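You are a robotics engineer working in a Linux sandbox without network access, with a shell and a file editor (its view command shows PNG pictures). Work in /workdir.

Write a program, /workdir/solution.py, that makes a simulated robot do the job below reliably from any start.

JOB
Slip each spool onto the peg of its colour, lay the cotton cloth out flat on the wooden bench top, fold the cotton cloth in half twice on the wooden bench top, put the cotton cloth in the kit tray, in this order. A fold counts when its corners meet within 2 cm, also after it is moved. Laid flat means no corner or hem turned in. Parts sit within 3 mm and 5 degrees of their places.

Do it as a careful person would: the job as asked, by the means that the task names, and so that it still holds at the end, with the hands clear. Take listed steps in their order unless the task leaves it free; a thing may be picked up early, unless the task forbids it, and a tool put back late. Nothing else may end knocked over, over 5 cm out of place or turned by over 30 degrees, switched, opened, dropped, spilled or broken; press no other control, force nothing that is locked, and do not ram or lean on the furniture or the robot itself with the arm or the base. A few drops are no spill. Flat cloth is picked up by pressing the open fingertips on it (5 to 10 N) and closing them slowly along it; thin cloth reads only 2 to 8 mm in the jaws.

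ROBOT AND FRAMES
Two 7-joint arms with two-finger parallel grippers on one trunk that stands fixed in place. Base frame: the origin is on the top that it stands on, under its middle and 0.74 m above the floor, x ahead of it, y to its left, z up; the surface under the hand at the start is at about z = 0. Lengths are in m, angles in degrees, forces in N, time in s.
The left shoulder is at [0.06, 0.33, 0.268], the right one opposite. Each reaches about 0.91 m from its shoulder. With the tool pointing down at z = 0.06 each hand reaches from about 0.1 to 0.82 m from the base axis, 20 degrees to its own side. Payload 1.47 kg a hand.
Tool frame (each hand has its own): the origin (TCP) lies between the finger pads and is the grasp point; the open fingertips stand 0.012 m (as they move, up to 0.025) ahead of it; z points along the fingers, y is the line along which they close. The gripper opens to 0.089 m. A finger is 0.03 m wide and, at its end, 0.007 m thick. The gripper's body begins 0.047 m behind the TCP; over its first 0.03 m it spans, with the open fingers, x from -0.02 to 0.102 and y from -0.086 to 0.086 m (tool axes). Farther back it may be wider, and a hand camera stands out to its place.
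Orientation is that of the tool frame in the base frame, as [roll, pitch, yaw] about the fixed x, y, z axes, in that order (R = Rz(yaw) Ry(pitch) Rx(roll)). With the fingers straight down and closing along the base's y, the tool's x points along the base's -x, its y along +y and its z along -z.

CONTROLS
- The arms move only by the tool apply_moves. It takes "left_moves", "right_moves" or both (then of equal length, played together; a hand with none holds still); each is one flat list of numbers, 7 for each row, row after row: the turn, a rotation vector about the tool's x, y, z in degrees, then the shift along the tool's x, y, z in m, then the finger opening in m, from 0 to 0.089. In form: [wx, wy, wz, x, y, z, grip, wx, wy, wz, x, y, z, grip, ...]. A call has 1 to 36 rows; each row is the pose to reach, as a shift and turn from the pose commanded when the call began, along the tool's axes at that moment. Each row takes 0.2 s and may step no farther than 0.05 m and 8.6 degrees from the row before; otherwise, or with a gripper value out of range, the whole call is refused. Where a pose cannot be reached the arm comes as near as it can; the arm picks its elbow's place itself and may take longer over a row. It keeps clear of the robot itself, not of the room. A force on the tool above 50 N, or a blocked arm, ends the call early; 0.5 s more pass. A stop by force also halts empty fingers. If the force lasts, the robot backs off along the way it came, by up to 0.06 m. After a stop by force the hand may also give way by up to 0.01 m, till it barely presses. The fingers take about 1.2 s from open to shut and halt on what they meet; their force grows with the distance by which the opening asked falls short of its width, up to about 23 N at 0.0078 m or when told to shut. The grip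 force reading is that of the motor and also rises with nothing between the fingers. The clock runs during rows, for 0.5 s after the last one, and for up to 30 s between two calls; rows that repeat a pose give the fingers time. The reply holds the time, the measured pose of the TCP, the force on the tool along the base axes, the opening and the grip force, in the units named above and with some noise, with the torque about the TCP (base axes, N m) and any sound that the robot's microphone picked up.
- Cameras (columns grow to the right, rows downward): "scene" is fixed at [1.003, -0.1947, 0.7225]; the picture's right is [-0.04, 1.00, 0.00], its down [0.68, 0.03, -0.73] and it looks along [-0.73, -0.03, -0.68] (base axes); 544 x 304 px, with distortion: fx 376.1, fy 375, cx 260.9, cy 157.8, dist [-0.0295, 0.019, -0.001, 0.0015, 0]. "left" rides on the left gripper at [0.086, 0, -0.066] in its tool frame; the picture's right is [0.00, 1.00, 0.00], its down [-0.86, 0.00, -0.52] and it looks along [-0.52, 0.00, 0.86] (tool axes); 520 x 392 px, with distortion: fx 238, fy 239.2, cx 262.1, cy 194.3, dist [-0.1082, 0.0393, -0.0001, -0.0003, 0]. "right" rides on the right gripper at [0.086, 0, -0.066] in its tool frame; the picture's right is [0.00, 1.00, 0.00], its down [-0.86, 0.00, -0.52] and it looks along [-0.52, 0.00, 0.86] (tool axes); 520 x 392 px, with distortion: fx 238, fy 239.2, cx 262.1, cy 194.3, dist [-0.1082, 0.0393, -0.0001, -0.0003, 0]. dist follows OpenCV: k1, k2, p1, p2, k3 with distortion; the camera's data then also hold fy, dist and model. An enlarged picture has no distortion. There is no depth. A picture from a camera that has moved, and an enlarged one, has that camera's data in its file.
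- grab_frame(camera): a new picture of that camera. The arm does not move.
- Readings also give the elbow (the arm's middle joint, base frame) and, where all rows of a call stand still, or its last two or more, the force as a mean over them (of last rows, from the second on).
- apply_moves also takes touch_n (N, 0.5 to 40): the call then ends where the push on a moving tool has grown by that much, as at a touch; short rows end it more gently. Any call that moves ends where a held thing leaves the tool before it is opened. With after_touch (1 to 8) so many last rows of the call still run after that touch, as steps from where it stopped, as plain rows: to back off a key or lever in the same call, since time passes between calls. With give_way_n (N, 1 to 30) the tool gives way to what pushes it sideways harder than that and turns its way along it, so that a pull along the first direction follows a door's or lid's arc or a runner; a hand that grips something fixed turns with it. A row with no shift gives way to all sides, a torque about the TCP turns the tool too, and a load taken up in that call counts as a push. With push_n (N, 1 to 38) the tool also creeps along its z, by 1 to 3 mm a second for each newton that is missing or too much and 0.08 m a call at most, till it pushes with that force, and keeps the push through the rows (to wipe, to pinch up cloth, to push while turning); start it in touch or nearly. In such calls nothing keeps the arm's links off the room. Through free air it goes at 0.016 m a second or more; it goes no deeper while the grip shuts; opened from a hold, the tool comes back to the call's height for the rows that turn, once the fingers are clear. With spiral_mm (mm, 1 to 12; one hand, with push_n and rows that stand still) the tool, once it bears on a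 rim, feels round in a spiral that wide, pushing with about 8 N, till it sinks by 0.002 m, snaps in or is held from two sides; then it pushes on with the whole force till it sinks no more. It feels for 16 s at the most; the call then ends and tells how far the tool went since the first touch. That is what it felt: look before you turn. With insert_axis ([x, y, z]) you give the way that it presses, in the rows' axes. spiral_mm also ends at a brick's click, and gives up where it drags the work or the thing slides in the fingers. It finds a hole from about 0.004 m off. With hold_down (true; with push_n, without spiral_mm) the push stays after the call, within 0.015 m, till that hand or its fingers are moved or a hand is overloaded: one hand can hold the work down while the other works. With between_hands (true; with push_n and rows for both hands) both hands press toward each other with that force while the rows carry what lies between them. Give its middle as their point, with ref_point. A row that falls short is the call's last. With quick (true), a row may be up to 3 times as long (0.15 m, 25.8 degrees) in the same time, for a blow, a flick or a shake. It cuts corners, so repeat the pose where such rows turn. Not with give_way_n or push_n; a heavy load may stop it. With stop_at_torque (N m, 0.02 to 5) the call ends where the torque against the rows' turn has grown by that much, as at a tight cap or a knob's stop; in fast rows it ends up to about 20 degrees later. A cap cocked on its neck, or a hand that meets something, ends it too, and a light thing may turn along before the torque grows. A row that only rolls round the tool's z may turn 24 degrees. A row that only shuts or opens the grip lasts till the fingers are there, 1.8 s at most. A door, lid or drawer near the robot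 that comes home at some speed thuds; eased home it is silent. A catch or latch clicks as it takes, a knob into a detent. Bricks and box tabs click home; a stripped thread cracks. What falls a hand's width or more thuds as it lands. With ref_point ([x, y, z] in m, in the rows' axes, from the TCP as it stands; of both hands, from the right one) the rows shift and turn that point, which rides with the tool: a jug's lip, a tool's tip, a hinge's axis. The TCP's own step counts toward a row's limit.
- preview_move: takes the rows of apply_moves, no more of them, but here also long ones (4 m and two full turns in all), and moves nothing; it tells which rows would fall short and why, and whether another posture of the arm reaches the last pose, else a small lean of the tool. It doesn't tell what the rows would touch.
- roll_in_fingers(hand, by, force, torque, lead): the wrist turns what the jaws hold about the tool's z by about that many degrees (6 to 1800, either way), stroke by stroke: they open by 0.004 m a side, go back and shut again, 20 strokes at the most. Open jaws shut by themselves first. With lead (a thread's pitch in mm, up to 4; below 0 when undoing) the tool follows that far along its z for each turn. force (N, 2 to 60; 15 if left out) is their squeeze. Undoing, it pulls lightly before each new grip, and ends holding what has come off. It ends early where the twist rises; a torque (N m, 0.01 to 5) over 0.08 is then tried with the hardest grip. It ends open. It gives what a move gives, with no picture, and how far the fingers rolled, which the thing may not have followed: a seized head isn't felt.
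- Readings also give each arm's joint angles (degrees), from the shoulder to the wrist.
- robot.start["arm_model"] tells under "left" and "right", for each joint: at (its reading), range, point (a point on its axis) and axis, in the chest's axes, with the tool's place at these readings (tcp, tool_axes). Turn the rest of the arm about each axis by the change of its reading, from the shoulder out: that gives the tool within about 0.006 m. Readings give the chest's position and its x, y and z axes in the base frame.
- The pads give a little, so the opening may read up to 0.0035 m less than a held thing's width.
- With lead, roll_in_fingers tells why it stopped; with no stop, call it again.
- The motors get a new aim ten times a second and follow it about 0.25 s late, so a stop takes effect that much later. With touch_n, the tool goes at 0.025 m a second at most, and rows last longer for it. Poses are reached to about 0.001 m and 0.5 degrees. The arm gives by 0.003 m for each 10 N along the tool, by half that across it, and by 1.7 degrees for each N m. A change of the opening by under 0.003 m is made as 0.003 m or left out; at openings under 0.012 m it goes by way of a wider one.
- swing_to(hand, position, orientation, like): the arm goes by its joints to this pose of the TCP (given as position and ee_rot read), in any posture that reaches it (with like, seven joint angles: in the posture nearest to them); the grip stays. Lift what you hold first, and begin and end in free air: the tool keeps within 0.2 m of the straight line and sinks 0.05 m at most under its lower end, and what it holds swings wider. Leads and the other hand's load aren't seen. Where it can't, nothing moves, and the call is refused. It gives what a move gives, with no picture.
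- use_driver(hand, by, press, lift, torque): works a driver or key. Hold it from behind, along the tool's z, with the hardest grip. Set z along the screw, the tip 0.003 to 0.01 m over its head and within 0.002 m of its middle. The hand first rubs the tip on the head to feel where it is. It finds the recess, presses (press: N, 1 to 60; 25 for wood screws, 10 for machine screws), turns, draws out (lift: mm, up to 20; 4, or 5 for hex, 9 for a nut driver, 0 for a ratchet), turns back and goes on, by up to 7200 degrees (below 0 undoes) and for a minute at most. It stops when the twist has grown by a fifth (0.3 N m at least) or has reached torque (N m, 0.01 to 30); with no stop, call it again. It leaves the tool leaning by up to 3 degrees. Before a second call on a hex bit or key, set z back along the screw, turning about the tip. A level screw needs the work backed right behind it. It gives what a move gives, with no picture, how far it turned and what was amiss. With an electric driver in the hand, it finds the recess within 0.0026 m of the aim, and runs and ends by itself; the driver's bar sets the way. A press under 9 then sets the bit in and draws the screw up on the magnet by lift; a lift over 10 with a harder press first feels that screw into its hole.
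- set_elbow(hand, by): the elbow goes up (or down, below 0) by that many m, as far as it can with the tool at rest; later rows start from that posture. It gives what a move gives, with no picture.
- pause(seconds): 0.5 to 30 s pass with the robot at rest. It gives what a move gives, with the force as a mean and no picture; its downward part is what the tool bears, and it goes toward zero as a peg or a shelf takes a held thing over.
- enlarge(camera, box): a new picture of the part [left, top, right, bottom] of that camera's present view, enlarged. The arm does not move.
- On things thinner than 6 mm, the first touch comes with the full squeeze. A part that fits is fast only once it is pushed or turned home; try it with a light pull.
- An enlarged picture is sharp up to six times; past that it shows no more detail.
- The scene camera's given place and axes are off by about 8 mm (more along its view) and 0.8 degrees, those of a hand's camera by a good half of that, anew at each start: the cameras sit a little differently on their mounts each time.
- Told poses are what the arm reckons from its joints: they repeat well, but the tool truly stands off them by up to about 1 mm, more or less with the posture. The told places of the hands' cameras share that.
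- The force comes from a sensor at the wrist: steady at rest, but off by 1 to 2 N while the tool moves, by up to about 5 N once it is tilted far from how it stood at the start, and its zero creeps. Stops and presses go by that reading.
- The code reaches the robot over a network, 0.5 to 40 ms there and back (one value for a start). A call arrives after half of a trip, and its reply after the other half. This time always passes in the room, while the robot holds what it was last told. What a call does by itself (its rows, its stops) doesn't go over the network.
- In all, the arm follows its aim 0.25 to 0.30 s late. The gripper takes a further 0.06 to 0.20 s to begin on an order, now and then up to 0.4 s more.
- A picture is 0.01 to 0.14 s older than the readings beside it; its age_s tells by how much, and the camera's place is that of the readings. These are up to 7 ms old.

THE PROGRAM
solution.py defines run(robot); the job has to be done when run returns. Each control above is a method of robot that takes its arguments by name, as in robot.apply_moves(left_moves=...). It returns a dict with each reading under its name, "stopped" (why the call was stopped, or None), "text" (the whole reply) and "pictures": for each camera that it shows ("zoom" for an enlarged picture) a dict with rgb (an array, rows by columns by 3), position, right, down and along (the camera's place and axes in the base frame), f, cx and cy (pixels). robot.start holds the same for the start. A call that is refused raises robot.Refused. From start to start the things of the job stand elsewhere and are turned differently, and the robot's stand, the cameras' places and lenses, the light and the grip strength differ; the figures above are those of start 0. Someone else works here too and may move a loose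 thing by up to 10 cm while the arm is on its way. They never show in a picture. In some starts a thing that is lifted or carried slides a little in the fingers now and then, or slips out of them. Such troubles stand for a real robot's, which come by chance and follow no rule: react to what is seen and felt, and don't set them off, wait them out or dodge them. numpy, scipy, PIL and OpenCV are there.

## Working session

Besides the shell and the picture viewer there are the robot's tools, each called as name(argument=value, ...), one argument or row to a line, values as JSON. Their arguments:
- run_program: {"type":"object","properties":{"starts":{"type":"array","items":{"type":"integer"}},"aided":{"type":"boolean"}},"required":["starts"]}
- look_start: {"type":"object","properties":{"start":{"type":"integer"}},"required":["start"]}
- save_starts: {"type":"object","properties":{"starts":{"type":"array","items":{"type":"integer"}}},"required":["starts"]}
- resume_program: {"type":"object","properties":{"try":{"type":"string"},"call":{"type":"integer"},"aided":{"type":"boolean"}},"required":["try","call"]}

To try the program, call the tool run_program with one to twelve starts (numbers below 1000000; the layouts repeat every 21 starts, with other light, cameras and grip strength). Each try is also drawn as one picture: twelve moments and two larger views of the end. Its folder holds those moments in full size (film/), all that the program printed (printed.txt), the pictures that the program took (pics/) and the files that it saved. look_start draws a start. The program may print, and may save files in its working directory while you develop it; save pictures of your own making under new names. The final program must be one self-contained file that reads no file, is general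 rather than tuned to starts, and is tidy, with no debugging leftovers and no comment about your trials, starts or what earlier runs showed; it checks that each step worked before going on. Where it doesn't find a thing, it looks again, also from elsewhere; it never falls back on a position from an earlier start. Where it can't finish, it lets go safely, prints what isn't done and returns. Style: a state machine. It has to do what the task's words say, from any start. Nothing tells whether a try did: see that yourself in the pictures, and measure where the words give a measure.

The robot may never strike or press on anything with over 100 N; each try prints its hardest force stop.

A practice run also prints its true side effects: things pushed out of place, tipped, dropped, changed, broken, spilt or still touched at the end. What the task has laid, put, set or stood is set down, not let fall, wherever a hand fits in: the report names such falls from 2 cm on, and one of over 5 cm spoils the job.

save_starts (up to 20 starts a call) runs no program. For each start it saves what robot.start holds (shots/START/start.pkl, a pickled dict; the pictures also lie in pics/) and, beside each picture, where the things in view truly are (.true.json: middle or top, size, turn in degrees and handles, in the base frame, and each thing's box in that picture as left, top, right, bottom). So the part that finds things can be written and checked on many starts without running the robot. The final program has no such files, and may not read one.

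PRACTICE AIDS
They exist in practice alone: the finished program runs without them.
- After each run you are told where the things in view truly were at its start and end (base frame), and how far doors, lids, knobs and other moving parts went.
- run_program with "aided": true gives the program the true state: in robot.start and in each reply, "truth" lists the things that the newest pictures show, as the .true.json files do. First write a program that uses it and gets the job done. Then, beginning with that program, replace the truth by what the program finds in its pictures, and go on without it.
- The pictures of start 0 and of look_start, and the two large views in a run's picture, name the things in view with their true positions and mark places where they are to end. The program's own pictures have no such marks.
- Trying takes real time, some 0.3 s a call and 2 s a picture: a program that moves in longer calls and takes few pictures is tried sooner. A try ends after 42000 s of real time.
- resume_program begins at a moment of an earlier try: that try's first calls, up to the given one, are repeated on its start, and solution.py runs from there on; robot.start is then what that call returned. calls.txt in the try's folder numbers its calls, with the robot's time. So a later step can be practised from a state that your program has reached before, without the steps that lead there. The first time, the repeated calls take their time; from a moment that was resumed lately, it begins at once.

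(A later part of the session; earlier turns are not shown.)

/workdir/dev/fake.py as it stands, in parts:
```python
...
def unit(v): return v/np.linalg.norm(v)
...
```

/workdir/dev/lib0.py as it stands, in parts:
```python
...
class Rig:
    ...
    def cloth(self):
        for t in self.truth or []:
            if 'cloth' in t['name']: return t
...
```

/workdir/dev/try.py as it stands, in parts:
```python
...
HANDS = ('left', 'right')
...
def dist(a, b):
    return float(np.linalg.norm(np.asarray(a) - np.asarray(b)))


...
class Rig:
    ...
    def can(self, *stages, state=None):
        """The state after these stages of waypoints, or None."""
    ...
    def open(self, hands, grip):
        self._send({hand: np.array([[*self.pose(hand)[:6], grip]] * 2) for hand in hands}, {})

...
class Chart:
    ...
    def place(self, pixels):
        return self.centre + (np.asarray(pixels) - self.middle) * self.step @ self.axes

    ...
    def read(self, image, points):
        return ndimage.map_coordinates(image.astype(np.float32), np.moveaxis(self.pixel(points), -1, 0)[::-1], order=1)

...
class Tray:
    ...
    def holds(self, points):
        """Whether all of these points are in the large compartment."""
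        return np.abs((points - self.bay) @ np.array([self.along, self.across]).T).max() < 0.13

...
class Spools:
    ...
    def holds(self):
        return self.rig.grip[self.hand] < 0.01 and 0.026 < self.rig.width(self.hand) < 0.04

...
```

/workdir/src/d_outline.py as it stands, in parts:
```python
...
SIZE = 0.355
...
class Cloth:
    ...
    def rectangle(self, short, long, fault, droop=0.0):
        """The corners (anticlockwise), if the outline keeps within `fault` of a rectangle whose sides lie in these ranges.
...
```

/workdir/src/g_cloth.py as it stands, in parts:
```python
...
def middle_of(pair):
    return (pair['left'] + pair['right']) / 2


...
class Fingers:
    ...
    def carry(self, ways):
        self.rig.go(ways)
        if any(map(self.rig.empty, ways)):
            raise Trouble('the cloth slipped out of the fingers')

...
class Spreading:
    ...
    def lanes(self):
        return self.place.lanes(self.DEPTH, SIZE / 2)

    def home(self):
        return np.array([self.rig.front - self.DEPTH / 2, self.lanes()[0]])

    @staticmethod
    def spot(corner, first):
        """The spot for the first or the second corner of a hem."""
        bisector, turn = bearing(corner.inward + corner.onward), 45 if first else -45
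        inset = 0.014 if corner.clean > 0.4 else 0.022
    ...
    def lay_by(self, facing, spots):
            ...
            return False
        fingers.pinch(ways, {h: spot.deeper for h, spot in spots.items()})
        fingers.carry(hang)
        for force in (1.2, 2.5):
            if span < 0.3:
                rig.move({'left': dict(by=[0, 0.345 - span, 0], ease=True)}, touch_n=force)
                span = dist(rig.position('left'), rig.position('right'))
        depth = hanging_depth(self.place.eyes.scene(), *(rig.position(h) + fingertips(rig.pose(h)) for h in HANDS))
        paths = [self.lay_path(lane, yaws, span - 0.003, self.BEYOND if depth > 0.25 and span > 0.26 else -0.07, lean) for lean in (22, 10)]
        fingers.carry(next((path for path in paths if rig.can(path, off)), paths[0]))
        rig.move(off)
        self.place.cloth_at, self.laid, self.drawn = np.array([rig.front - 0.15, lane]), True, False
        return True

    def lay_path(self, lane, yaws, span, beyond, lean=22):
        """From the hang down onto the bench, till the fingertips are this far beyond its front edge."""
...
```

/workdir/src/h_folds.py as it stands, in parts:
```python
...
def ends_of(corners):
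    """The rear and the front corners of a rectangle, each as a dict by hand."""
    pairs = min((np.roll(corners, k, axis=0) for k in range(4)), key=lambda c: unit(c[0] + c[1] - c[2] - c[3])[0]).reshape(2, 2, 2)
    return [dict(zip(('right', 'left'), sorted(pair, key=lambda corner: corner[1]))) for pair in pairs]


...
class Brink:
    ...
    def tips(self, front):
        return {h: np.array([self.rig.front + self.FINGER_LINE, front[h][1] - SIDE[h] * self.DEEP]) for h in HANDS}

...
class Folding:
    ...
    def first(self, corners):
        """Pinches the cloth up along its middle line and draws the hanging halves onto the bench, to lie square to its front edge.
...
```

```bash
cd /workdir; cat src/h_*.py src/i_*.py; cat dev/hooks.py
```

```text
# ---------------------------------------------------------------- folding and stowing

def ends_of(corners):
    """The rear and the front corners of a rectangle, each as a dict by hand."""
    pairs = min((np.roll(corners, k, axis=0) for k in range(4)), key=lambda c: unit(c[0] + c[1] - c[2] - c[3])[0]).reshape(2, 2, 2)
    return [dict(zip(('right', 'left'), sorted(pair, key=lambda corner: corner[1]))) for pair in pairs]


def sideways(tips, z, heading=90, tilt=52, roll=0, toe=0, **more):
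    """Waypoints for tilted hands that point at each other, `heading` running from the right one to the left one.

    Without roll, one finger of each lies above the other, and the cameras are on the side where the held cloth trails.
    Tilt and toe may be given for each hand.
    """
    ways = {}
    for h, tilt, toe in zip(HANDS, np.broadcast_to(tilt, 2), np.broadcast_to(toe, 2)):
        yaw, lean = heading - 90 - SIDE[h] * (roll + toe), tilt * towards(heading - 90 - SIDE[h] * (90 + toe))
        ways[h] = dict(p=[*tips[h], z] - finger_reach(0) * tool_axes(yaw, *lean)[:, 2], yaw=yaw, lean=lean, **more)
    return ways


def held(span, setting, **more):
    """Waypoints for hands that hold an edge of the cloth between them: its middle, its heading, the roll, two tilts and two toes."""
    x, y, z, heading, roll, *angles = setting
    tips = {h: [x, y] + SIDE[h] * towards(heading) * span / 2 for h in HANDS}
    return sideways(tips, z, heading, angles[:2], roll, angles[2:], grip=0.0, **more)


class Brink:
    """Layers of cloth stay in register if they are clamped by their faces, so their end is slid out over the bench's front edge."""
    STICK_OUT = 0.025
    FINGER_LINE = 0.021
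    DEEP = 0.022
    TOE = 6

    def __init__(self, rig, place, fingers):
        self.rig, self.place, self.fingers = rig, place, fingers

    def stick_out(self, corner):
        return corner[0] - self.rig.front

    def ends(self, corners, length):
        """The rear and front corners of a cloth of this length. Those that droop over the edge are placed as if they did not."""
        rear, front = ends_of(corners)
        for h in HANDS:
            if self.stick_out(front[h]) > 0.003:
                front[h] = rear[h] + unit(front[h] - rear[h]) * max(dist(front[h], rear[h]), length + 0.002)
        return rear, front

    def ready(self, front):
        return all(abs(self.stick_out(corner) - self.STICK_OUT) < 0.0075 for corner in front.values())

    def ideal(self, lane, length):
        """The rear and front corners of a cloth folded to this length, with its end sticking out."""
        x = self.rig.front + self.STICK_OUT
        return [{h: np.array([x - back, lane + SIDE[h] * SIZE / 4]) for h in HANDS} for back in (length, 0)]

    def bring(self, rear, front):
        """Slides the folded cloth till its front end sticks out evenly."""
        end = middle_of(front)
        run = unit(end - middle_of(rear) + dist(end, middle_of(rear)) * perp(unit(front['right'] - front['left'])))
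        out, inset = self.stick_out(end), max(0.065, self.stick_out(end) + 0.035)
        spot = end - inset * run
        shift = self.STICK_OUT - out + inset * (run[0] - 1)
        for hand, yaw in itertools.product(HANDS[::-1], (180, 90, 270)):
            way = dict(tip=[*spot, 0.012], yaw=yaw + bearing(run), lean=(0, 0), grip=OPEN)
            if self.fingers.slide({hand: way}, {hand: [dict(by=[shift, 0, 0], yaw=yaw, step=0.006, rows=4)]}):
                self.place.cloth_at = self.place.cloth_at + [shift, 0]
                return
        raise Trouble('the end of the cloth is out of reach')

    def tips(self, front):
        return {h: np.array([self.rig.front + self.FINGER_LINE, front[h][1] - SIDE[h] * self.DEEP]) for h in HANDS}

    def stages(self, front):
        """The waypoints for clamping these corners: hover, slip the fingers over them, shut."""
        def at(out, aside, z, grip, **more):
            return sideways({h: tip + [out, SIDE[h] * aside] for h, tip in self.tips(front).items()}, z, toe=self.TOE, grip=grip, **more)

        enter = in_turn(at(0.015, 0.035, -0.005, 0.07), at(0, 0.03, -0.005, 0.07, step=0.01), at(0, 0, -0.005, 0.07, step=0.012))
        return at(0.03, 0.05, 0.073, 0.07), enter, in_turn(at(0, 0, 0.003, 0.03, rows=5), at(0, 0, 0.003, 0.0))

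    def clamp(self, front, *stages):
        """Clamps these corners, if the stages can follow. Returns whether it did."""
        rig = self.rig
        hover, enter, shut = self.stages(front)
        if not rig.reach(hover, enter, shut, *stages):
            return False
        try:
            rig.go(enter)
            self.fingers.carry(shut)
        except Trouble:
            rig.move(in_turn({h: dict(grip=0.07) for h in HANDS}, {h: enter[h][0] for h in HANDS}, hover))
            raise
        return True

    def allows(self, front, *stages):
        hover, *more = self.stages(front)
        state = self.rig.stance(hover)
        return bool(state and self.rig.can(*more, *stages, state=state))

    @staticmethod
    def release(heading, grip, out, up):
        """Opens the fingers and draws the lower ones out from under the cloth."""
        return {h: [dict(grip=grip), dict(by=[*(out * SIDE[h] * towards(heading)), up], step=0.01), dict(by=[0, 0, 0.065])] for h in HANDS}


class Folding:
    """The two folds."""
    DRAW_DOWN = [(0.235, 0.195, 0), (0.145, 0.168, 0), (0.085, 0.125, 3), (0.015, 0.048, 10), (0, 0.028, 10)]
    TURN_OVER = [(0.06, 0.02), (0.2, 0.065), (0.35, 0.114), (0.5, 0.162), (0.56, 0.162), (0.7, 0.117), (0.82, 0.079), (0.94, 0.04), (1, 0.017)]

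    def __init__(self, rig, place, fingers, brink):
        self.rig, self.place, self.fingers, self.brink = rig, place, fingers, brink

    def first(self, corners):
        """Pinches the cloth up along its middle line and draws the hanging halves onto the bench, to lie square to its front edge.

        If it can be done, the front half goes underneath: its corners curl downwards and so do not catch on the bench.
        """
        rig, fingers = self.rig, self.fingers
        middles = (corners + np.roll(corners, 1, axis=0)) / 2
        lines = sorted(((middles[k], middles[k - 2]) for k in range(4)), key=lambda ends: (ends[0] - ends[1]) @ [1, -2])
        lanes = list(itertools.islice(filter(self.workable, self.place.lanes(SIZE + 0.012, SIZE / 4 + 0.01)), 3))
        off = both(dict(grip=0.02), dict(by=[0, 0.035, 0.008], rows=3), dict(z=0.12, lean=(0, 0), ease=True))
        for left, right in lines[:3]:
            across, middle, span = unit(left - right), (left + right) / 2, dist(left, right) - 0.032
            heading = bearing(across) % 360
            stances = fingers.stances({h: fingers.grips(h, middle + SIDE[h] * across * span / 2, heading + 90, 0.045) for h in HANDS})
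            for lane, ways in itertools.product(lanes, stances):
                centre = np.array([rig.front - 0.012 - SIZE / 2, lane])
                lift, lay = self.draw_down(middle, heading, span - 0.003, {h: ways[h]['yaw'] - heading for h in HANDS}, centre)
                if rig.reach(fingers.hover(ways), fingers.descent(ways), lift, lay, off):
                    fingers.pinch(ways, {h: -0.004 * SIDE[h] * across for h in HANDS})
                    fingers.carry(lift)
                    fingers.carry(lay)
                    rig.move(off)
                    self.place.cloth_at = centre
                    return
        raise Trouble('there is no way to make the first fold')

    def draw_down(self, middle, heading, span, yaws, centre):
        """One stage that lifts the middle line and turns it square to the front edge, and one that lays the halves down to the left."""
        def at(to_go):
            return centre + [0, SIZE / 4 - 0.01 - to_go]

        start, top = at(self.DRAW_DOWN[0][0]), self.DRAW_DOWN[0][1] + 0.015
        lift = [abreast(middle + (start - middle) * share ** 2, heading + (180 - heading) * share, span, top, yaws, grip=0.0, step=0.028, ease=True)
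                for share in np.linspace(0, 1, 2 + int(abs(180 - heading) / 15))]
        lay = [abreast(at(to_go), 180, span, z, yaws, lean=(0, -lean), step=0.022, ease=True, rows=1 if k else 5)
               for k, (to_go, z, lean) in enumerate(self.DRAW_DOWN)]
        return in_turn(*lift), in_turn(*lay)

    def workable(self, lane):
        """Whether the second fold can be made in this lane, even if the cloth lies a little off."""
        ends = (self.brink.ideal(lane + off, SIZE) for off in (-0.012, 0.012))
        return all(any(self.brink.allows(front, *stages) for stages in self.turn_overs(rear, front)) for rear, front in ends)

    def turn_overs(self, rear, front):
        """Ways to turn the clamped end over onto the rear end and let go of it."""
        brink = self.brink
        first = brink.tips(front)
        last = {h: rear[h] + [brink.stick_out(front[h]) - brink.FINGER_LINE + 0.001, -SIDE[h] * (brink.DEEP + 0.003)] for h in HANDS}
        for tilt in (48, 42, 36):
            path = [sideways({h: first[h] + k * (last[h] - first[h]) for h in HANDS}, z, tilt=52 + 12 * np.sin(np.pi * k) + (tilt - 52) * k,
                             roll=180 * k, toe=brink.TOE * (1 - k), grip=0.0, step=0.018) for k, z in self.TURN_OVER]
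            yield in_turn(*path), brink.release(90, 0.012, 0.035, 0.013)

    def second(self, rear, front):
        for path, release in self.turn_overs(rear, front):
            if self.brink.clamp(front, path, release):
                self.fingers.carry(path)
                self.rig.move(release)
                self.place.cloth_at = middle_of(rear) + [SIZE / 4, 0]
                return
        raise Trouble('there is no way to make the second fold')


class Stowing:
    """Turns the folded cloth so that its open end sticks out, clamps all layers there, and lays it in the tray."""
    LIFT = [(0.01, 0.02, 8, 52, Brink.TOE), (0.08, 0.11, 50, 58, 0), (0.15, 0.19, 90, 60, 0)]
    LAY = [(0.19, 0.24), (0.19, 0.18), (0.14, 0.16), (0.08, 0.11), (0.02, 0.052), (0, 0.025)]
    LAG = 13

    def __init__(self, rig, place, fingers, brink):
        self.rig, self.place, self.fingers, self.brink = rig, place, fingers, brink

    def workable(self, lane):
        front = self.brink.ideal(lane, SIZE / 2)[1]
        return any(self.brink.allows(front, *stages) for stages in self.journeys(front))

    def turn_round(self, rear, front):
        rig, centre = self.rig, (middle_of(rear) + middle_of(front)) / 2
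        askew = bearing(middle_of(front) - middle_of(rear))
        end = rig.front - SIZE / 4 - 0.005
        for lane in filter(self.workable, self.place.lanes(0.29, 0.13, centre[1])[:12:3]):
            pivot = np.array([rig.front - 0.155, lane])
            for hand, sense in itertools.product(HANDS[::-1], (1, -1)):
                yaw = 90 * round(rig.arm[hand].azimuth(pivot) / 90) + 180 - 90 * sense
                way = dict(tip=[*centre, 0.014], yaw=yaw + askew, lean=(0, 0), grip=OPEN)
                path = [dict(by=[*(pivot - centre), 0], yaw=yaw, step=0.009), *(dict(yaw=yaw + sense * (turn + self.LAG), rows=10) for turn in (55, 118, 180)),
                        dict(by=[end - pivot[0], 0, 0], step=0.008)]
                if self.fingers.slide({hand: way}, {hand: path}):
                    self.place.cloth_at = np.array([end, lane])
                    return
        raise Trouble('there is no way to turn the folded cloth round')

    def layings(self, span):
        """Ways to lay the hanging cloth in the large compartment, the squarest first, as the first and the last setting of the hands."""
        rig, tray, (run, height) = self.rig, self.place.tray, self.LAY[0]
        square = (bearing(tray.along) - 45) % 90 + 45
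        headings = sorted((abs(askew) / 6 + abs(axis + askew - 90) / 30, axis + askew)
                          for axis in (square - 90, square, square + 90) for askew in (0, 8, -8, 15, -15))
        for (_, heading), (roll, rolled) in itertools.product(headings[:7], ((140, 180), (90, 0))):
            start, end = (tray.bay + (SIZE / 4 - to_go) * towards(heading - 90 + rolled) for to_go in (run, 0))
            lasts = (np.array([*end, self.LAY[-1][1], heading, rolled, left, right, 0, 0]) for right in (24, 32, 42) for left in (46, 34))
            for last in itertools.islice((last for last in lasts if rig.stance(held(span, last), spare=0.004)), 4):
                left, right = last[5:7]
                firsts = (np.array([*start, height, heading, roll, *angles])
                          for angles in ((left, right, 0, 0), (left, 50, 0, 20), (left, 40, 0, -25), (left, 55, 0, -45), (60, 50, 30, 20)))
                for first in itertools.islice((first for first in firsts if rig.stance(held(span, first), spare=0.01)), 2):
                    yield first, last

    def journeys(self, front):
        """Ways to carry the clamped cloth to the tray, lay it down and let go of it."""
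        tips, (run, height) = self.brink.tips(front), self.LAY[0]
        (x, y), span = middle_of(tips), dist(*tips.values()) - 0.003
        lift = [[x - back, y, z, 90, roll, tilt, tilt, toe, toe] for back, z, roll, tilt, toe in self.LIFT]
        for first, last in self.layings(span):
            top = np.array([*lift[-1][:2], height, 90, first[4], 52, 52, 0, 0])
            over = [top + np.r_[[k] * 5, [min(2 * k, 1)] * 4] * (first - top) for k in np.linspace(0, 1, 5)]
            lay = [last + to_go / run * (first - last) for to_go, _ in self.LAY]
            for setting, (_, z) in zip(lay, self.LAY):
                setting[2] = z
            yield (in_turn(*(held(span, setting, step=0.021) for setting in lift + over)),
                   in_turn(*(held(span, setting, step=0.016, rows=1 if k else 6) for k, setting in enumerate(lay))),
                   self.brink.release(last[3], 0.018, 0.027, 0.027))

    def stow(self, front):
        for journey, lay, release in self.journeys(front):
            if self.brink.clamp(front, journey, lay, release):
                self.fingers.carry(journey)
                self.place.cloth_at = self.place.tray.bay
                self.fingers.carry(lay)
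                self.rig.move(release)
                return
        raise Trouble('there is no way to carry the cloth to the tray')


# ---------------------------------------------------------------- the state machine

class Job:
    """Each state is a method that returns the name of the next state; a step with the cloth returns nothing and is followed by 'inspect'."""
    LIMITS = dict(survey=3, mount_spools=8, feel_edge=3, inspect=90, spread=20, haul=20, fold_once=6, bring_out=14, fold_twice=6,
                  turn_round=5, stow=5, finish=2)
    SHAPES = [((0.343, 0.38), (0.343, 0.38), 0.009), ((0.165, 0.186), (0.34, 0.372), 0.014), ((0.16, 0.19), (0.16, 0.192), 0.016)]

    def __init__(self, robot):
        self.rig = Rig(robot)
        self.place = Workplace(self.rig)
        self.fingers = Fingers(self.rig, self.place)
        self.spreading, self.brink = (part(self.rig, self.place, self.fingers) for part in (Spreading, Brink))
        self.folding, self.stowing = (part(self.rig, self.place, self.fingers, self.brink) for part in (Folding, Stowing))
        self.visits = collections.Counter()
        self.cloth = self.corners = self.ends = None
        self.folds, self.failures, self.steps = 0, 0, []
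        self.done = dict.fromkeys(('spools on their pegs', 'cloth folded twice', 'cloth in the tray'), False)

    def survey(self):
        self.place.survey(aside=0.03 * (self.visits['survey'] - 1))
        return 'mount_spools'

    def mount_spools(self):
        self.place.see_tray()
        tray = self.place.tray
        self.done['spools on their pegs'] = len(tray.filled) == len(tray.pegs)
        if self.done['spools on their pegs']:
            return 'feel_edge'
        if not tray.loose:
            raise Trouble('a spool is missing')
        spools = Spools(self.rig, self.place)
        while tray.loose:
            spools.mount(tray.loose.pop(0))
        return 'mount_spools'

    def feel_edge(self):
        self.place.feel_front()
        return 'inspect'

    def inspect(self):
        """Looks at the cloth, checks the step before and picks the next one."""
        self.cloth = self.place.see_cloth((0.25, 0.24, 0.17)[self.folds], 0 if self.spreading.laid else None)
        self.place.mind_tray()
        overhangs = self.cloth.outline[:, 0].max() > self.rig.front - 0.003
        self.corners = self.cloth.rectangle(*self.SHAPES[self.folds], droop=0.02 * (overhangs and self.folds > 0))
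        if self.corners is None or self.failures >= 3:
            self.folds, self.corners = 0, None
        self.done['cloth folded twice'] = self.folds == 2
        self.done['cloth in the tray'] = self.place.tray.holds(self.cloth.outline)
        if self.folds == 0:
            if overhangs and self.failures < 2 and self.steps[-2:] != ['haul'] * 2 and max(self.spreading.hauls(self.cloth).values()) > -0.03:
                return 'haul'
            return 'spread' if self.corners is None else 'fold_once'
        self.ends = self.brink.ends(self.corners, SIZE / self.folds)
        if self.folds == 2 and self.done['cloth in the tray']:
            return 'finish'
        if self.steps[-1] == 'fold_twice':
            return 'turn_round'
        if not self.brink.ready(self.ends[1]):
            return 'bring_out'
        return 'fold_twice' if self.folds == 1 else 'stow'

    def spread(self):
        self.spreading.spread(self.cloth, skip=self.failures % 3)

    def haul(self):
        self.spreading.haul(self.cloth)

    def fold_once(self):
        self.folding.first(self.corners)
        self.folds = 1

    def bring_out(self):
        self.brink.bring(*self.ends)

    def fold_twice(self):
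        self.folding.second(*self.ends)
        self.folds = 2

    def turn_round(self):
        self.stowing.turn_round(*self.ends)

    def stow(self):
        self.stowing.stow(self.ends[1])

    def finish(self):
        self.rig.reach({hand: self.place.parked(hand) for hand in HANDS})
        return 'end'

    def recover(self, state):
        """Lets go of what is held, and returns the state to go on with."""
        early = state in ('survey', 'mount_spools', 'feel_edge')
        with contextlib.suppress(Trouble):
            if early:
                self.rig.rise(HANDS, 0.13)
            else:
                self.failures += 1
                self.fingers.let_go(self.spreading.home())
        return state if early or state == 'finish' else 'inspect'

    def run(self):
        state = 'survey'
        while self.visits[state] < self.LIMITS.get(state, 0):
            self.visits[state] += 1
            try:
                following = getattr(self, state)()
                if following is None:
                    self.steps.append(state)
                    self.failures = 0
                state = following or 'inspect'
            except Trouble as trouble:
                print(f'{state}: {trouble}')
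                state = self.recover(state)
        missing = [part for part, done in self.done.items() if not done]
        print('Not done: ' + ', '.join(missing) if missing else 'The job is done.')


def run(robot):
    Job(robot).run()


# ---- development hooks (not part of the final program)
import os, pickle, time, traceback
START = int(os.getcwd().split('start')[-1].split('_')[0])
_LOG = open('log.txt', 'w')
def log(*a): print(' '.join(map(str, a)).replace('np.float64', '').replace('np.', ''), file=_LOG, flush=True)
def print(*a, **k):
    import builtins
    builtins.print(*a, **(k or dict(file=_LOG, flush=True)))
def mm(x): return np.round(np.asarray(x, float) * 1000).astype(int).tolist()
class Dev: t = 0; n = 0; truth = None; t0 = time.time(); tag = ''; job = None; why = None; cloth = None
def tcloth(): return Dev.cloth
def tspread():
    c = np.array(Dev.cloth['own_corners']); d = sorted(dist(a, b) for i, a in enumerate(c) for b in c[:i]); return mm([d[1], d[-1]])
def show(tag=''):
    c = tcloth()
    if c: log('TRUE', tag, 'call', Dev.n, mm(c['own_corners']), 'open', c['lies_open'], 'top', c['top_z'], 'spread', tspread())
_call = Rig.call
def _logged(self, control, **kw):
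    r = _call(self, control, **kw)
    Dev.n += 1
    if r.get('truth'):
        Dev.truth = r['truth']; Dev.cloth = next((t for t in Dev.truth if 'cloth' in t['name'] and 'own_corners' in t), Dev.cloth)
    if 'left_position' in r and not r.get('pictures'):
        opt = ' '.join(f'{k}={v}' for k, v in kw.items() if k not in ('left_moves', 'right_moves', 'like', 'position', 'orientation', 'hand', 'insert_axis'))
        Dev.t = r['time_s']
        for h in HANDS:
            if h + '_moves' in kw or kw.get('hand') == h:
                log(f"  [{Dev.n}] t={r['time_s']} {h[0]}{' swing' * (control == 'swing_to')} p={self.position(h).round(4).tolist()} o={[round(x) for x in self.pose(h)[3:6]]} F={r[h+'_force']} w={self.width(h)} gf={r[h+'_gripper_force']} j={[round(x) for x in self.joints(h)]} {opt} {'STOP '+r['stopped'][:110] if r['stopped'] else ''}")
        if 'spiral_mm' in kw: log('   TEXT', r.get('text', '')[-300:].replace('\n', ' '))
    return r
Rig.call = _logged
_view = Eyes._view
def _view2(self, hand, picture):
    v = _view(self, hand, picture)
    if type(self.rig.robot).__name__ != 'Fake' or os.environ.get('KEEP'):
        pickle.dump(dict(pic=picture, cam=hand, truth=Dev.truth, wood=v.wood, fix=self.fix[hand], r={k: x for k, x in self.rig.now.items() if k not in ('pictures', 'truth', 'text', 'arm_model')}), open(f"k{Dev.n:03d}_{Dev.tag}_{hand}.pkl", 'wb'))
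    return v
Eyes._view = _view2
def explain(rig,balls):
    R=Arm.RADII; out={}
    D=spatial.distance.cdist(balls['left'],balls['right'])-R[:,None]-R; out['arms%s'%(tuple(int(i) for i in np.unravel_index(D.argmin(),D.shape)),)]=D.min()
    out['rack']=(np.linalg.norm(np.maximum(balls['right'][:,:2]-[rig.RACK_FRONT,rig.right_edge-0.015],0),axis=1)-R).min()
    for h,own in balls.items():
        h=h[0]; out[h+'wall']=(own[:,0]-R).min()-rig.REAR_LIMIT
        out[h+'bench']=(np.linalg.norm(np.maximum(own[Arm.PALM,::2]-[rig.front,0],0),axis=1)-R[Arm.PALM]).min()
        out[h+'sway']=rig.ELBOW_SWAY-abs((own[5,:2]-own[2,:2])@perp(unit(own[11,:2]-own[2,:2])))
        D=spatial.distance.cdist(own,rig.things[:,:3])-R[:,None]-rig.things[:,3]; i,j=np.unravel_index(D.argmin(),D.shape); out[f"{h}{i}{'pole' if j<len(Rig.POLE) else 'spool' if j>=len(rig.things)-4 else 'rim'}"]=D.min()
        out[h+'self']=(np.linalg.norm(own[Arm.HAND,None]-own[:3],axis=2)-R[Arm.HAND,None]-R[:3]).min()+0.015
    k=min(out,key=out.get); return f'{k}{out[k]*1000:.0f}'
class Lazy:
    def __init__(s, *a): s.a = a
    def __repr__(s): return explain(*s.a)
_inv, _gap = Arm.inverse, Rig.gap
def _inv2(self, q, position, rot, **k):
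    r = _inv(self, q, position, rot, **k)
    if r is None: Dev.why = f'IK{self.hand[0]}{mm(position)}{np.round(q).astype(int).tolist()}'.replace(' ', '')
    return r
def _gap2(self, balls):
    v = _gap(self, balls)
    if v < 0:
        Dev.why = Lazy(self, dict(balls))
    return v
Arm.inverse, Rig.gap = _inv2, _gap2
def _state(name):
    f = getattr(Job, name)
    def g(self):
        Dev.job = self; Dev.tag = name + (str(self.folds) if name == 'inspect' else ''); c0 = time.process_time()
        log('STATE', name, 't', Dev.t, 'real', round(time.time() - Dev.t0))
        if name in globals().get('STOP_AT', ()) or time.time() - Dev.t0 > globals().get('MAX_REAL', 5400): return 'end'
        try:
            r = f(self)
        except Trouble as e:
            log('TROUBLE', e, [f'{x.name}:{x.lineno}' for x in traceback.extract_tb(e.__traceback__)[1:]], Dev.why); show('trouble'); raise
        except Exception:
            log('CRASH', traceback.format_exc()); raise
        if name == 'survey':
            p = self.place; log('SURVEY', 'front', mm(self.rig.front), 'right', mm(self.rig.right_edge), 'tray', mm(p.tray.centre), 'cloth', mm(p.cloth_at), {h: (mm(x[:3]), np.degrees(x[3:]).round(2).tolist()) for h, x in p.eyes.fix.items()})
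        if name == 'mount_spools': log('SPOOLS', [(mm(t['centre']), t['tilt']) for t in Dev.truth or [] if 'spool' in t['name']], 'filled', self.place.tray.filled, 'pegs', mm(list(self.place.tray.pegs.values())))
        if name == 'feel_edge': log('FRONT', round(self.rig.front, 4))
        if name == 'inspect':
            c = self.cloth; fr = c.frame()
            log('SEEN', Dev.tag, 'area', round(c.area / SIZE ** 2, 3), 'cut', int(c.cut.sum()), fr and ('corners', mm(fr[0]), 'sides', mm(np.linalg.norm(fr[0] - np.roll(fr[0], 1, 0), axis=1)), 'gaps', mm(fr[1])), '->', r); show(Dev.tag)
        if time.process_time() - c0 > 5: log('  cpu', round(time.process_time() - c0))
        return r
    setattr(Job, name, g)
for _n in Job.LIMITS: _state(_n)
def _trace(cls, name, say):
    f = getattr(cls, name)
    def g(self, *a, **k):
        try: r = f(self, *a, **k)
        except Trouble: log(name.upper(), 'failed', say(self, None, *a, **k)); raise
        log(name.upper(), say(self, r, *a, **k)); return r
    setattr(cls, name, g)
_w = lambda s: [(s.rig.width(h), s.rig.now[h + '_gripper_force']) for h in HANDS]
_trace(Fingers, 'pinch', lambda s, r, ways, d: ({h: (mm(w['tip'][:2]), round(w['yaw']), np.round(w['lean']).tolist()) for h, w in ways.items()}, _w(s)))
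_trace(Spreading, 'lay_by', lambda s, r, facing, ends: (r, facing, [(mm(ends[h].place), getattr(Dev, 'worths', {}).get(id(ends[h]), 0)) for h in HANDS], mm(s.place.cloth_at) if r else str(Dev.why)))
_trace(Spreading, 'draw', lambda s, r, c, f, t: (r, mm(c.place), round(c.clean, 2), mm(t)))
_trace(Brink, 'clamp', lambda s, r, front, *a: (r, {h: mm(x) for h, x in front.items()}, _w(s)) if r is not False else (r, Dev.why))
_trace(Folding, 'first', lambda s, r, *a: mm(s.place.cloth_at))
_trace(Stowing, 'stow', lambda s, r, *a: (mm(s.place.tray.bay), round(bearing(s.place.tray.along)), s.rig.pose('left')[3:6].round().tolist()))
_trace(Spools, 'slip_on', lambda s, r, peg, tilt: (r, np.round(peg * 1000, 1).tolist(), tilt, round(s.height(), 4)))
_share = hanging_depth
def hanging_depth(view, left, right):
    v = _share(view, left, right); log('HANG', round(v, 3), 'span', mm(dist(left, right))); show('hang')
    pickle.dump(dict(pic=view.picture, cam='scene', truth=Dev.truth, wood=view.wood, tips=(left, right), r={}), open(f'k{Dev.n:03d}_hang_scene.pkl', 'wb')); return v
_choices = Spreading.choices
def _choices2(self, cloth):
    r = _choices(self, cloth); Dev.worths = {}
    for k, (w, a, b) in enumerate(r): Dev.worths[id(a)] = Dev.worths[id(b)] = f"{'fresh' if a.jaws < 0.045 else '#'}{k}:{w:.1f}"
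    log('CHOICES', 'stale', self.stale, [(round(float(w), 1), mm(a.place), mm(b.place)) for w, a, b in r[:4]]); return r
Spreading.choices = _choices2
```

```bash
cd /workdir; python3 - <<'E'
import re
def sub(f,a,b):
    s=open(f).read(); assert s.count(a)==1,(f,a,s.count(a)); open(f,'w').write(s.replace(a,b))
g='src/g_cloth.py'; h='src/h_folds.py'; j='src/i_job.py'
sub(g,'''    def home(self):
        return np.array([self.rig.front - self.DEPTH / 2, self.lanes()[0]])
''','''    def home(self):
        return np.array([self.rig.front - self.DEPTH / 2, self.lanes()[0]])

    def expect_layers(self):
        """After a fold that failed, the corners of the outline are several layers thick, so a fresh grip comes first."""
        self.area, self.stale = SIZE ** 2, 4
''')
sub(g,'''        paths = [self.lay_path(lane, yaws, span - 0.003, self.BEYOND if depth > 0.25 and span > 0.26 else -0.07, lean) for lean in (22, 10)]
        fingers.carry(next((path for path in paths if rig.can(path, off)), paths[0]))
''','''        ends = [self.BEYOND] * (depth > 0.25 and span > 0.26) + [-0.07, -0.12]
        paths = [self.lay_path(lane, yaws, span - 0.003, beyond, lean) for beyond in ends for lean in (22, 10)]
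        fingers.carry(next((path for path in paths if rig.can(path, off)), paths[0]))
''')
sub(h,'''        self.rig, self.place, self.fingers = rig, place, fingers

    def stick_out''','''        self.rig, self.place, self.fingers = rig, place, fingers
        self.sides = dict.fromkeys(HANDS, 0.0)

    def stick_out''')
sub(h,'''        """The rear and front corners of a cloth of this length. Those that droop over the edge are placed as if they did not."""
        rear, front = ends_of(corners)
        for h in HANDS:
            if self.stick_out(front[h]) > 0.003:
                front[h] = rear[h] + unit(front[h] - rear[h]) * max(dist(front[h], rear[h]), length + 0.002)
        return rear, front
''','''        """The rear and front corners of a cloth of about this length. Those that droop over the edge are placed as if they did not."""
        rear, front = ends_of(corners)
        for h in HANDS:
            seen = dist(front[h], rear[h])
            if self.stick_out(front[h]) < 0.003:
                self.sides[h] = seen
            known = self.sides[h] if abs(self.sides[h] - length) < 0.02 else length + 0.002
            front[h] = rear[h] + unit(front[h] - rear[h]) * max(seen, known)
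        return rear, front
''')
sub(h,"(x, y), span = middle_of(tips), dist(*tips.values()) - 0.003","(x, y), span = middle_of(tips), dist(*tips.values()) - 0.005")
sub(j,'''    SHAPES = [((0.343, 0.38), (0.343, 0.38), 0.009), ((0.165, 0.186), (0.34, 0.372), 0.014), ((0.16, 0.19), (0.16, 0.192), 0.016)]
''','''    SHAPES = [((0.342, 0.38), (0.342, 0.38), 0.009), ((0.165, 0.186), (0.34, 0.372), 0.014), ((0.16, 0.19), (0.16, 0.192), 0.016)]
    STOWED = (0.145, 0.195), (0.16, 0.197), 0.02
    PATIENCE = 8
''')
sub(j,'''        self.corners = self.cloth.rectangle(*self.SHAPES[self.folds], droop=0.02 * (overhangs and self.folds > 0))
        if self.corners is None or self.failures >= 3:
            self.folds, self.corners = 0, None
        self.done['cloth folded twice'] = self.folds == 2
        self.done['cloth in the tray'] = self.place.tray.holds(self.cloth.outline)
''','''        self.done['cloth in the tray'] = self.place.tray.holds(self.cloth.outline)
        shape = self.STOWED if self.folds == 2 and self.done['cloth in the tray'] else self.SHAPES[self.folds]
        self.corners = self.cloth.rectangle(*shape, droop=0.02 * (overhangs and self.folds > 0))
        if self.corners is None or self.failures >= 3:
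            if self.folds:
                self.spreading.expect_layers()
            self.folds, self.corners = 0, None
        self.done['cloth folded twice'] = self.folds == 2
''')
sub(j,"while self.visits[state] < self.LIMITS.get(state, 0):","while self.visits[state] < self.LIMITS.get(state, 0) and self.failures < self.PATIENCE:")
E
cat dev/build.sh dev/dryall.sh dev/dry.py; cat dev/fake.py; cat dev/nospools.py
```

```text
#!/bin/bash
# build.sh        -> dev/try.py (with hooks) ; build.sh dev -> solution.py with hooks ; build.sh final -> solution.py without
cd /workdir; cat src/*.py dev/hooks.py $2 > dev/try.py
[ "$1" = dev ] && cp dev/try.py solution.py
[ "$1" = final ] && cat src/*.py > solution.py
true
#!/bin/bash
cd /workdir; echo ${@:-$(seq 0 20)} | tr ' ' '\n' | xargs -P 2 -I{} sh -c 'python3 dev/dry.py {} 2>&1 | tail -3' | sort -n
import os; os.environ['OMP_NUM_THREADS']=os.environ['OPENBLAS_NUM_THREADS']='1'
import sys,time; sys.path.insert(0,'/workdir/dev')
from fake import *
cv2.setNumThreads(1)
n=int(sys.argv[1]); ns=load(n,'/workdir/dev/try.py'); f=Fake(n,ns); t=time.time(); ns['run'](f); L=open('log.txt').read().splitlines()
short={'survey':'V','mount_spools':'M','feel_edge':'E','inspect':'.','spread':'S','haul':'h','fold_once':'1','bring_out':'b','fold_twice':'2','turn_round':'r','stow':'T','finish':'F'}
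print(n,''.join(short[l.split()[1]] if l.startswith('STATE') else '!' if l.startswith('TROUBLE') else 'd' if l.startswith('DRAW (True') else '' for l in L),'sim',f.r['time_s'],'cpu',round(time.time()-t),L[-1],*[l[:330] for l in L if l.startswith('TROUBLE')][:1])
# kinematic stand-in for the robot with a crude renderer and a scripted cloth, to catch errors offline
import pickle,numpy as np,json,glob,os,sys,cv2
from scipy.spatial.transform import Rotation
from world import world
WOOD=np.array([205.,171,140]); HANDS=('left','right')
def tinted(t,g): return WOOD*g*np.exp([t[0],0,t[1]])
def tw(a): return np.array([np.cos(np.radians(a)),np.sin(np.radians(a))])
def perp(v): return np.array([-v[1],v[0]])
def unit(v): return v/np.linalg.norm(v)
class Fake:
    class Refused(Exception): pass
    def __init__(s,n,ns):
        s.start=pickle.load(open(f'/workdir/shots/{n}/start.pkl','rb')); s.ns=ns; s.w=w=world(n); s.rng=np.random.default_rng(n)
        s.r=dict(s.start); s.r['pictures']={}
        s.arm={h:ns['Arm'](h,s.start['arm_model'][h],np.array(s.start['chest position'])) for h in HANDS}
        t=cv2.GaussianBlur(s.rng.normal(size=(1200,1200)).astype(np.float32),(0,0),2.0); s.tex=1+0.035*t/t.std()
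        u=tw(w['yaw']); v=perp(u); s.cols=list(ns['COLOURS'].values())
        s.pegs=[w['tray']+0.1275*v+a*u for a in (.09,.03,-.03,-.09)]
        sp=[]
        for p in w['spools']:
            if all(np.linalg.norm(np.subtract(p,q))>0.02 for q in sp): sp.append(np.array(p))
        s.spools=sp; s.held={h:None for h in HANDS}; s.lays=0; s.closed={}
        c=np.array(w['cloth']['own_corners'])[:,:2]; s.hem(c[2],c[3],0.13); s.log=[]
    def hem(s,a,b,depth):
        e=unit(b-a); n=perp(e); s.poly=np.array([a,b,b+n*0.06,(a+b)/2+n*depth*0.8,a+n*0.06]); s.origin=(a+b)/2; s.e=e
    def rect(s,c,t,L,W,e,origin):
        p=perp(t); s.poly=np.array([c+t*L/2*i+p*W/2*j for i,j in ((1,-1),(1,1),(-1,1),(-1,-1))]); s.e=e; s.origin=origin
    def R(s,h): return Rotation.from_euler('xyz',s.r[h+'_ee_rot'],degrees=True).as_matrix()
    def P(s,h): return np.array(s.r[h+'_position'])
    def _set(s,h,p,R,q):
        s.r[h+'_position']=list(p); s.r[h+'_ee_rot']=list(Rotation.from_matrix(R).as_euler('xyz',degrees=True)); s.r[h+'_joint angles']=list(q)
    def swing_to(s,hand,position,orientation,like):
        s._set(hand,position,Rotation.from_euler('xyz',orientation,degrees=True).as_matrix(),like); s.r['time_s']=round(s.r['time_s']+3.5,1); return dict(s.r)
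    def apply_moves(s,left_moves=None,right_moves=None,**o):
        tag=s.ns['Dev'].tag; before={h:(s.P(h),s.R(h)) for h in HANDS}; released=[]
        if left_moves and right_moves: assert len(left_moves)==len(right_moves)
        for h,m in (('left',left_moves),('right',right_moves)):
            if m is None: continue
            m=np.array(m).reshape(-1,7); p0=s.P(h); R0=s.R(h); q=np.array(s.r[h+'_joint angles']); pp,Rp=p0,R0; assert len(m)<=36
            if tag=='spread' and h=='left' and o.get('touch_n',9)<2: m=m.copy(); d=np.linalg.norm(p0-s.P('right')); m[:,3:6]*=(0.329-d)/(0.345-d)
            for row in m:
                p=p0+R0@row[3:6]; R=R0@Rotation.from_rotvec(row[:3],degrees=True).as_matrix()
                assert np.linalg.norm(p-pp)<=0.05 and s.ns['turn_between'](R,Rp)<=8.6,('row too long',np.linalg.norm(p-pp),s.ns['turn_between'](R,Rp))
                q2=s.arm[h].inverse(q,p,R,steps=30); q=q if q2 is None else q2; pp,Rp=p,R
            s._set(h,p,R,q); g=m[-1,6]; pad=(p+0.012*R[:,2])
            if g==0 and s.held[h] is None:
                k=[i for i,x in enumerate(s.spools) if np.linalg.norm(x-pad[:2])<0.01]
                s.held[h]=k[0] if k and tag=='mount_spools' else 'cloth'; s.closed[h]=pad[:2]
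            elif g>0.01 and s.held[h] is not None:
                if s.held[h]=='cloth': released.append(h)
                else: s.spools[s.held[h]]=(before[h][0]+0.012*before[h][1][:,2])[:2]
                s.held[h]=None
            s.r[h+'_width']=g if s.held[h] is None else 0.004 if s.held[h]=='cloth' else 0.033; s.r[h+'_gripper_force']=22 if g==0 else 0
            if 'push_n' in o and tag in ('haul','bring_out','turn_round') and (h=='right' or right_moves is None):
                D=R@R0.T; s.poly=(s.poly-p0[:2])@D[:2,:2].T+p[:2]; s.origin=s.poly.mean(0)
        if released:
            mid=np.mean([before[h][0][:2] for h in released],axis=0); X=np.array([1.,0])
            if tag=='spread' and len(released)==2:
                s.lays+=1; s.rect(mid+[0.009-0.325+0.1775,0],X,0.355,0.355,perp(X),mid)
                if s.lays<int(os.environ.get('LAYS',1)): p=s.poly; s.poly=np.array([p[0],p[1]-0.06*perp(X),p[1]-0.12*X,p[2],p[3]])
            elif tag=='spread':
                a,b=s.poly[:2].copy(); d=mid-s.closed[released[0]]; near=np.linalg.norm(a-s.closed[released[0]])<np.linalg.norm(b-s.closed[released[0]])
                if near: a=a+d; b=a+unit(b-a)*min(np.linalg.norm(b-a),0.28)
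                else: b=b+d; a=b+unit(a-b)*min(np.linalg.norm(b-a),0.28)
                s.hem(a,b,0.16)
            elif tag=='fold_once': s.rect(mid+[0,0.01-0.0885],X,0.355,0.177,X,mid)
            elif tag=='fold_twice': c=np.array([s.poly[:,0].min()+0.089,s.poly[:,1].mean()]); s.rect(c,X,0.177,0.177,X,c)
            elif tag=='stow':
                d=s.ns['Dev'].job.place.tray.bay; t=tw(s.w['yaw']); s.rect(d,t,0.177,0.177,t,d)
        if tag=='feel_edge' and o.get('touch_n')==3:
            s.r['right_position'][0]=s.w['front']+0.0196; return dict(s.r,stopped='touch')
        s.r['time_s']=round(s.r['time_s']+0.5+0.2*(len(left_moves or right_moves)//7),1); return dict(s.r)
    def pause(s,seconds): return dict(s.r)
    def camera(s,h):
        R=s.R(h); return dict(position=s.P(h)+R@[0.086,0,-0.066],right=R@[0,1,0.],down=R@[-0.8562,0,-0.5167],along=R@[-0.5167,0,0.8562],f=238.,cx=262.1,cy=194.3)
    def render(s,c):
        X,Y=np.meshgrid((np.arange(520)-c['cx'])/c['f'],(np.arange(392)-c['cy'])/c['f']); ray=X[...,None]*c['right']+Y[...,None]*c['down']+c['along']
        k=-1/np.minimum(ray[...,2:],-1e-3); at=lambda z:c['position'][:2]+ray[...,:2]*k*(c['position'][2]-z)
        p=at(0); on=(p[...,0]<s.w['front']+0.011)&(p[...,1]>s.w['right']-0.015); q=np.where(on[...,None],p,at(-0.74)); q=((q+1.2)/0.002).astype(np.float32)
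        im=cv2.remap(s.tex,q[...,0],q[...,1],cv2.INTER_LINEAR,borderMode=cv2.BORDER_WRAP)[...,None]*WOOD
        def disc(x,r,z,col):
            d=at(z)-x; im[d[...,0]**2+d[...,1]**2<r*r]=col
        for x,col in zip(s.pegs,s.cols): disc(x,0.021,0.007,tinted(col,0.5))
        p=at(0.003); inside=np.zeros(p.shape[:2],bool)
        for a,b in zip(s.poly,np.roll(s.poly,-1,0)):
            inside^=((a[1]>p[...,1])!=(b[1]>p[...,1]))&(p[...,0]<(b[0]-a[0])*(p[...,1]-a[1])/(b[1]-a[1]+1e-12)+a[0])
        inside&=p[...,0]<s.w['front']+0.021
        white=np.cos(2*np.pi*((p-s.origin)@s.e-0.0045)/0.0236)>0.75
        im[inside]=tinted((-0.45,0.65),0.55); im[inside&white]=tinted((-0.2,0.25),1.1)
        for i,x in enumerate(s.spools):
            if i in s.held.values(): continue
            for z in (0.008,0.016,0.024,0.032,0.04): disc(x,0.015,z,tinted(s.cols[i],0.5))
            disc(x,0.017,0.048,tinted((-0.1,0.02),1.2)); disc(x,0.005,0.048,WOOD*0.3)
        return dict(c,rgb=np.clip(cv2.GaussianBlur(im,(0,0),0.6)-4,0,255).astype(np.uint8))
    def grab_frame(s,camera): return dict(stopped=None,pictures={camera:s.start['pictures']['scene'] if camera=='scene' else s.render(s.camera(camera))})
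    def enlarge(s,camera,box):
        c=s.camera(camera); k=520/(box[2]-box[0])/1.07; assert min(box)>=0 and box[2]<=520 and box[3]<=392
        c.update(f=238*k,cx=260+(c['cx']-(box[0]+box[2])/2)*k,cy=196+(c['cy']-(box[1]+box[3])/2)*k); return dict(stopped=None,pictures={'zoom':s.render(c)})
def load(n,path='/workdir/solution.py'):
    os.makedirs(f'/tmp/start{n}',exist_ok=True); os.chdir(f'/tmp/start{n}')
    ns={}; exec(compile(open(path).read(),path,'exec'),ns); ns["hanging_depth"]=lambda *a:0.3; return ns
def _no_spools(self):
    self.place.see_tray(); self.done['spools on their pegs'] = True; return 'feel_edge'
Job.mount_spools = _no_spools
```

```bash
cd /workdir; for s in 27 37; do grep -n -A14 "^STATE stow" runs/035_start$s/log.txt | cut -c1-260 | head -24; done
```

```text
206:STATE stow t 291.4 real 1924
207-CLAMP (False, l38spool-1)
208-CLAMP (False, r7pole-1)
209-CLAMP (False, l38spool-1)
210-CLAMP (False, r7pole-11)
211-CLAMP (False, l38spool-3)
212-CLAMP (False, l38spool-3)
213-CLAMP (False, rsway-5)
214-CLAMP (False, rsway-5)
215-CLAMP (False, rsway-3)
216-CLAMP (False, rsway-3)
217-  [160] t=296.6 r swing p=[0.6229, -0.2802, 0.1602] o=[6, -5, 52] F=[0.1, 0.4, 0.0] w=0.0887 gf=0.1 j=[-12, 34, -1, 90, 49, 82, 141]  
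218-  [161] t=300.4 l swing p=[0.6225, -0.0048, 0.1605] o=[-6, -6, -52] F=[0.4, 0.6, 0.3] w=0.0887 gf=0.1 j=[16, 36, 1, 91, 62, 61, 155]  
219-  [162] t=302.2 l p=[0.6224, -0.0046, 0.0887] o=[-6, -5, -52] F=[0.1, 0.3, 0.2] w=0.0699 gf=0.1 j=[16, 42, 2, 91, 65, 57, 148]  
220-  [162] t=302.2 r p=[0.6223, -0.2808, 0.088] o=[6, -5, 52] F=[0.4, 0.3, 0.1] w=0.0699 gf=0.2 j=[-12, 41, -1, 91, 50, 77, 136]  
203:STATE stow t 297.6 real 1967
204-  [156] t=304.7 l p=[0.6731, 0.0778, 0.0882] o=[-6, -6, -52] F=[-0.3, -1.2, 0.6] w=0.0688 gf=0.1 j=[4, 49, 5, 80, 56, 64, 150]  
205-  [156] t=304.7 r p=[0.6705, -0.1922, 0.0859] o=[6, -5, 52] F=[-0.2, -0.4, -0.3] w=0.0699 gf=0.0 j=[4, 48, -11, 80, 61, 78, 142]  
206-  [157] t=306.6 l p=[0.6419, 0.0272, 0.0091] o=[-6, -6, -51] F=[-0.3, -0.9, 0.4] w=0.0688 gf=0.1 j=[8, 54, 8, 84, 60, 54, 144]  
207-  [157] t=306.6 r p=[0.6427, -0.1417, 0.0104] o=[6, -5, 52] F=[-0.1, -0.3, -0.4] w=0.0699 gf=0.0 j=[9, 52, -9, 87, 66, 69, 135]  
208-  [158] t=309.2 l p=[0.6432, 0.0252, 0.0222] o=[-6, -5, -52] F=[-0.6, -2.5, 4.5] w=0.0032 gf=28.0 j=[8, 53, 8, 85, 61, 55, 144]  
209-  [158] t=309.2 r p=[0.6435, -0.1391, 0.022] o=[6, -5, 52] F=[-0.6, 1.7, 5.0] w=0.0032 gf=28.1 j=[8, 51, -9, 87, 66, 69, 135]  
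210-CLAMP (True, {'right': [648, -145], 'left': [645, 30]}, [(0.0032, 28.0), (0.0032, 28.1)])
211-  [159] t=317.0 l p=[0.5496, 0.2833, 0.255] o=[-155, -12, -45] F=[-2.2, -8.6, 0.4] w=0.0029 gf=27.9 j=[-19, 18, 7, 97, 38, 90, 4]  
212-  [159] t=317.0 r p=[0.5107, 0.1427, 0.2589] o=[126, 6, 23] F=[1.8, 8.2, 0.0] w=0.0032 gf=27.8 j=[31, 20, 14, 94, 10, 46, 92]  
213-  [160] t=318.7 l p=[0.5713, 0.3744, 0.2578] o=[-160, -16, -44] F=[-3.5, -12.4, 0.1] w=0.0032 gf=27.9 j=[-25, 31, 5, 77, 32, 104, -1]  
214-  [160] t=318.7 r p=[0.5206, 0.231, 0.2617] o=[121, 8, 23] F=[3.8, 11.5, 0.1] w=0.0036 gf=27.9 j=[40, 35, 12, 71, 3, 51, 106]  
215-  [161] t=324.9 l p=[0.3921, 0.4419, 0.041] o=[161, -15, -44] F=[-4.5, -12.6, 1.4] w=0.0036 gf=28.1 j=[-37, 26, 2, 121, 25, 74, -70]  
216-  [161] t=324.9 r p=[0.343, 0.2923, 0.0507] o=[159, 8, 23] F=[4.8, 12.5, 0.2] w=0.0032 gf=27.9 j=[55, 42, 11, 98, -13, 17, 94]  
217-  [162] t=328.8 l p=[0.4038, 0.4742, 0.136] o=[161, -14, -43] F=[-0.1, -0.7, 0.0] w=0.0179 gf=0.1 j=[-38, 18, 1, 114, 23, 88, -66]  
```

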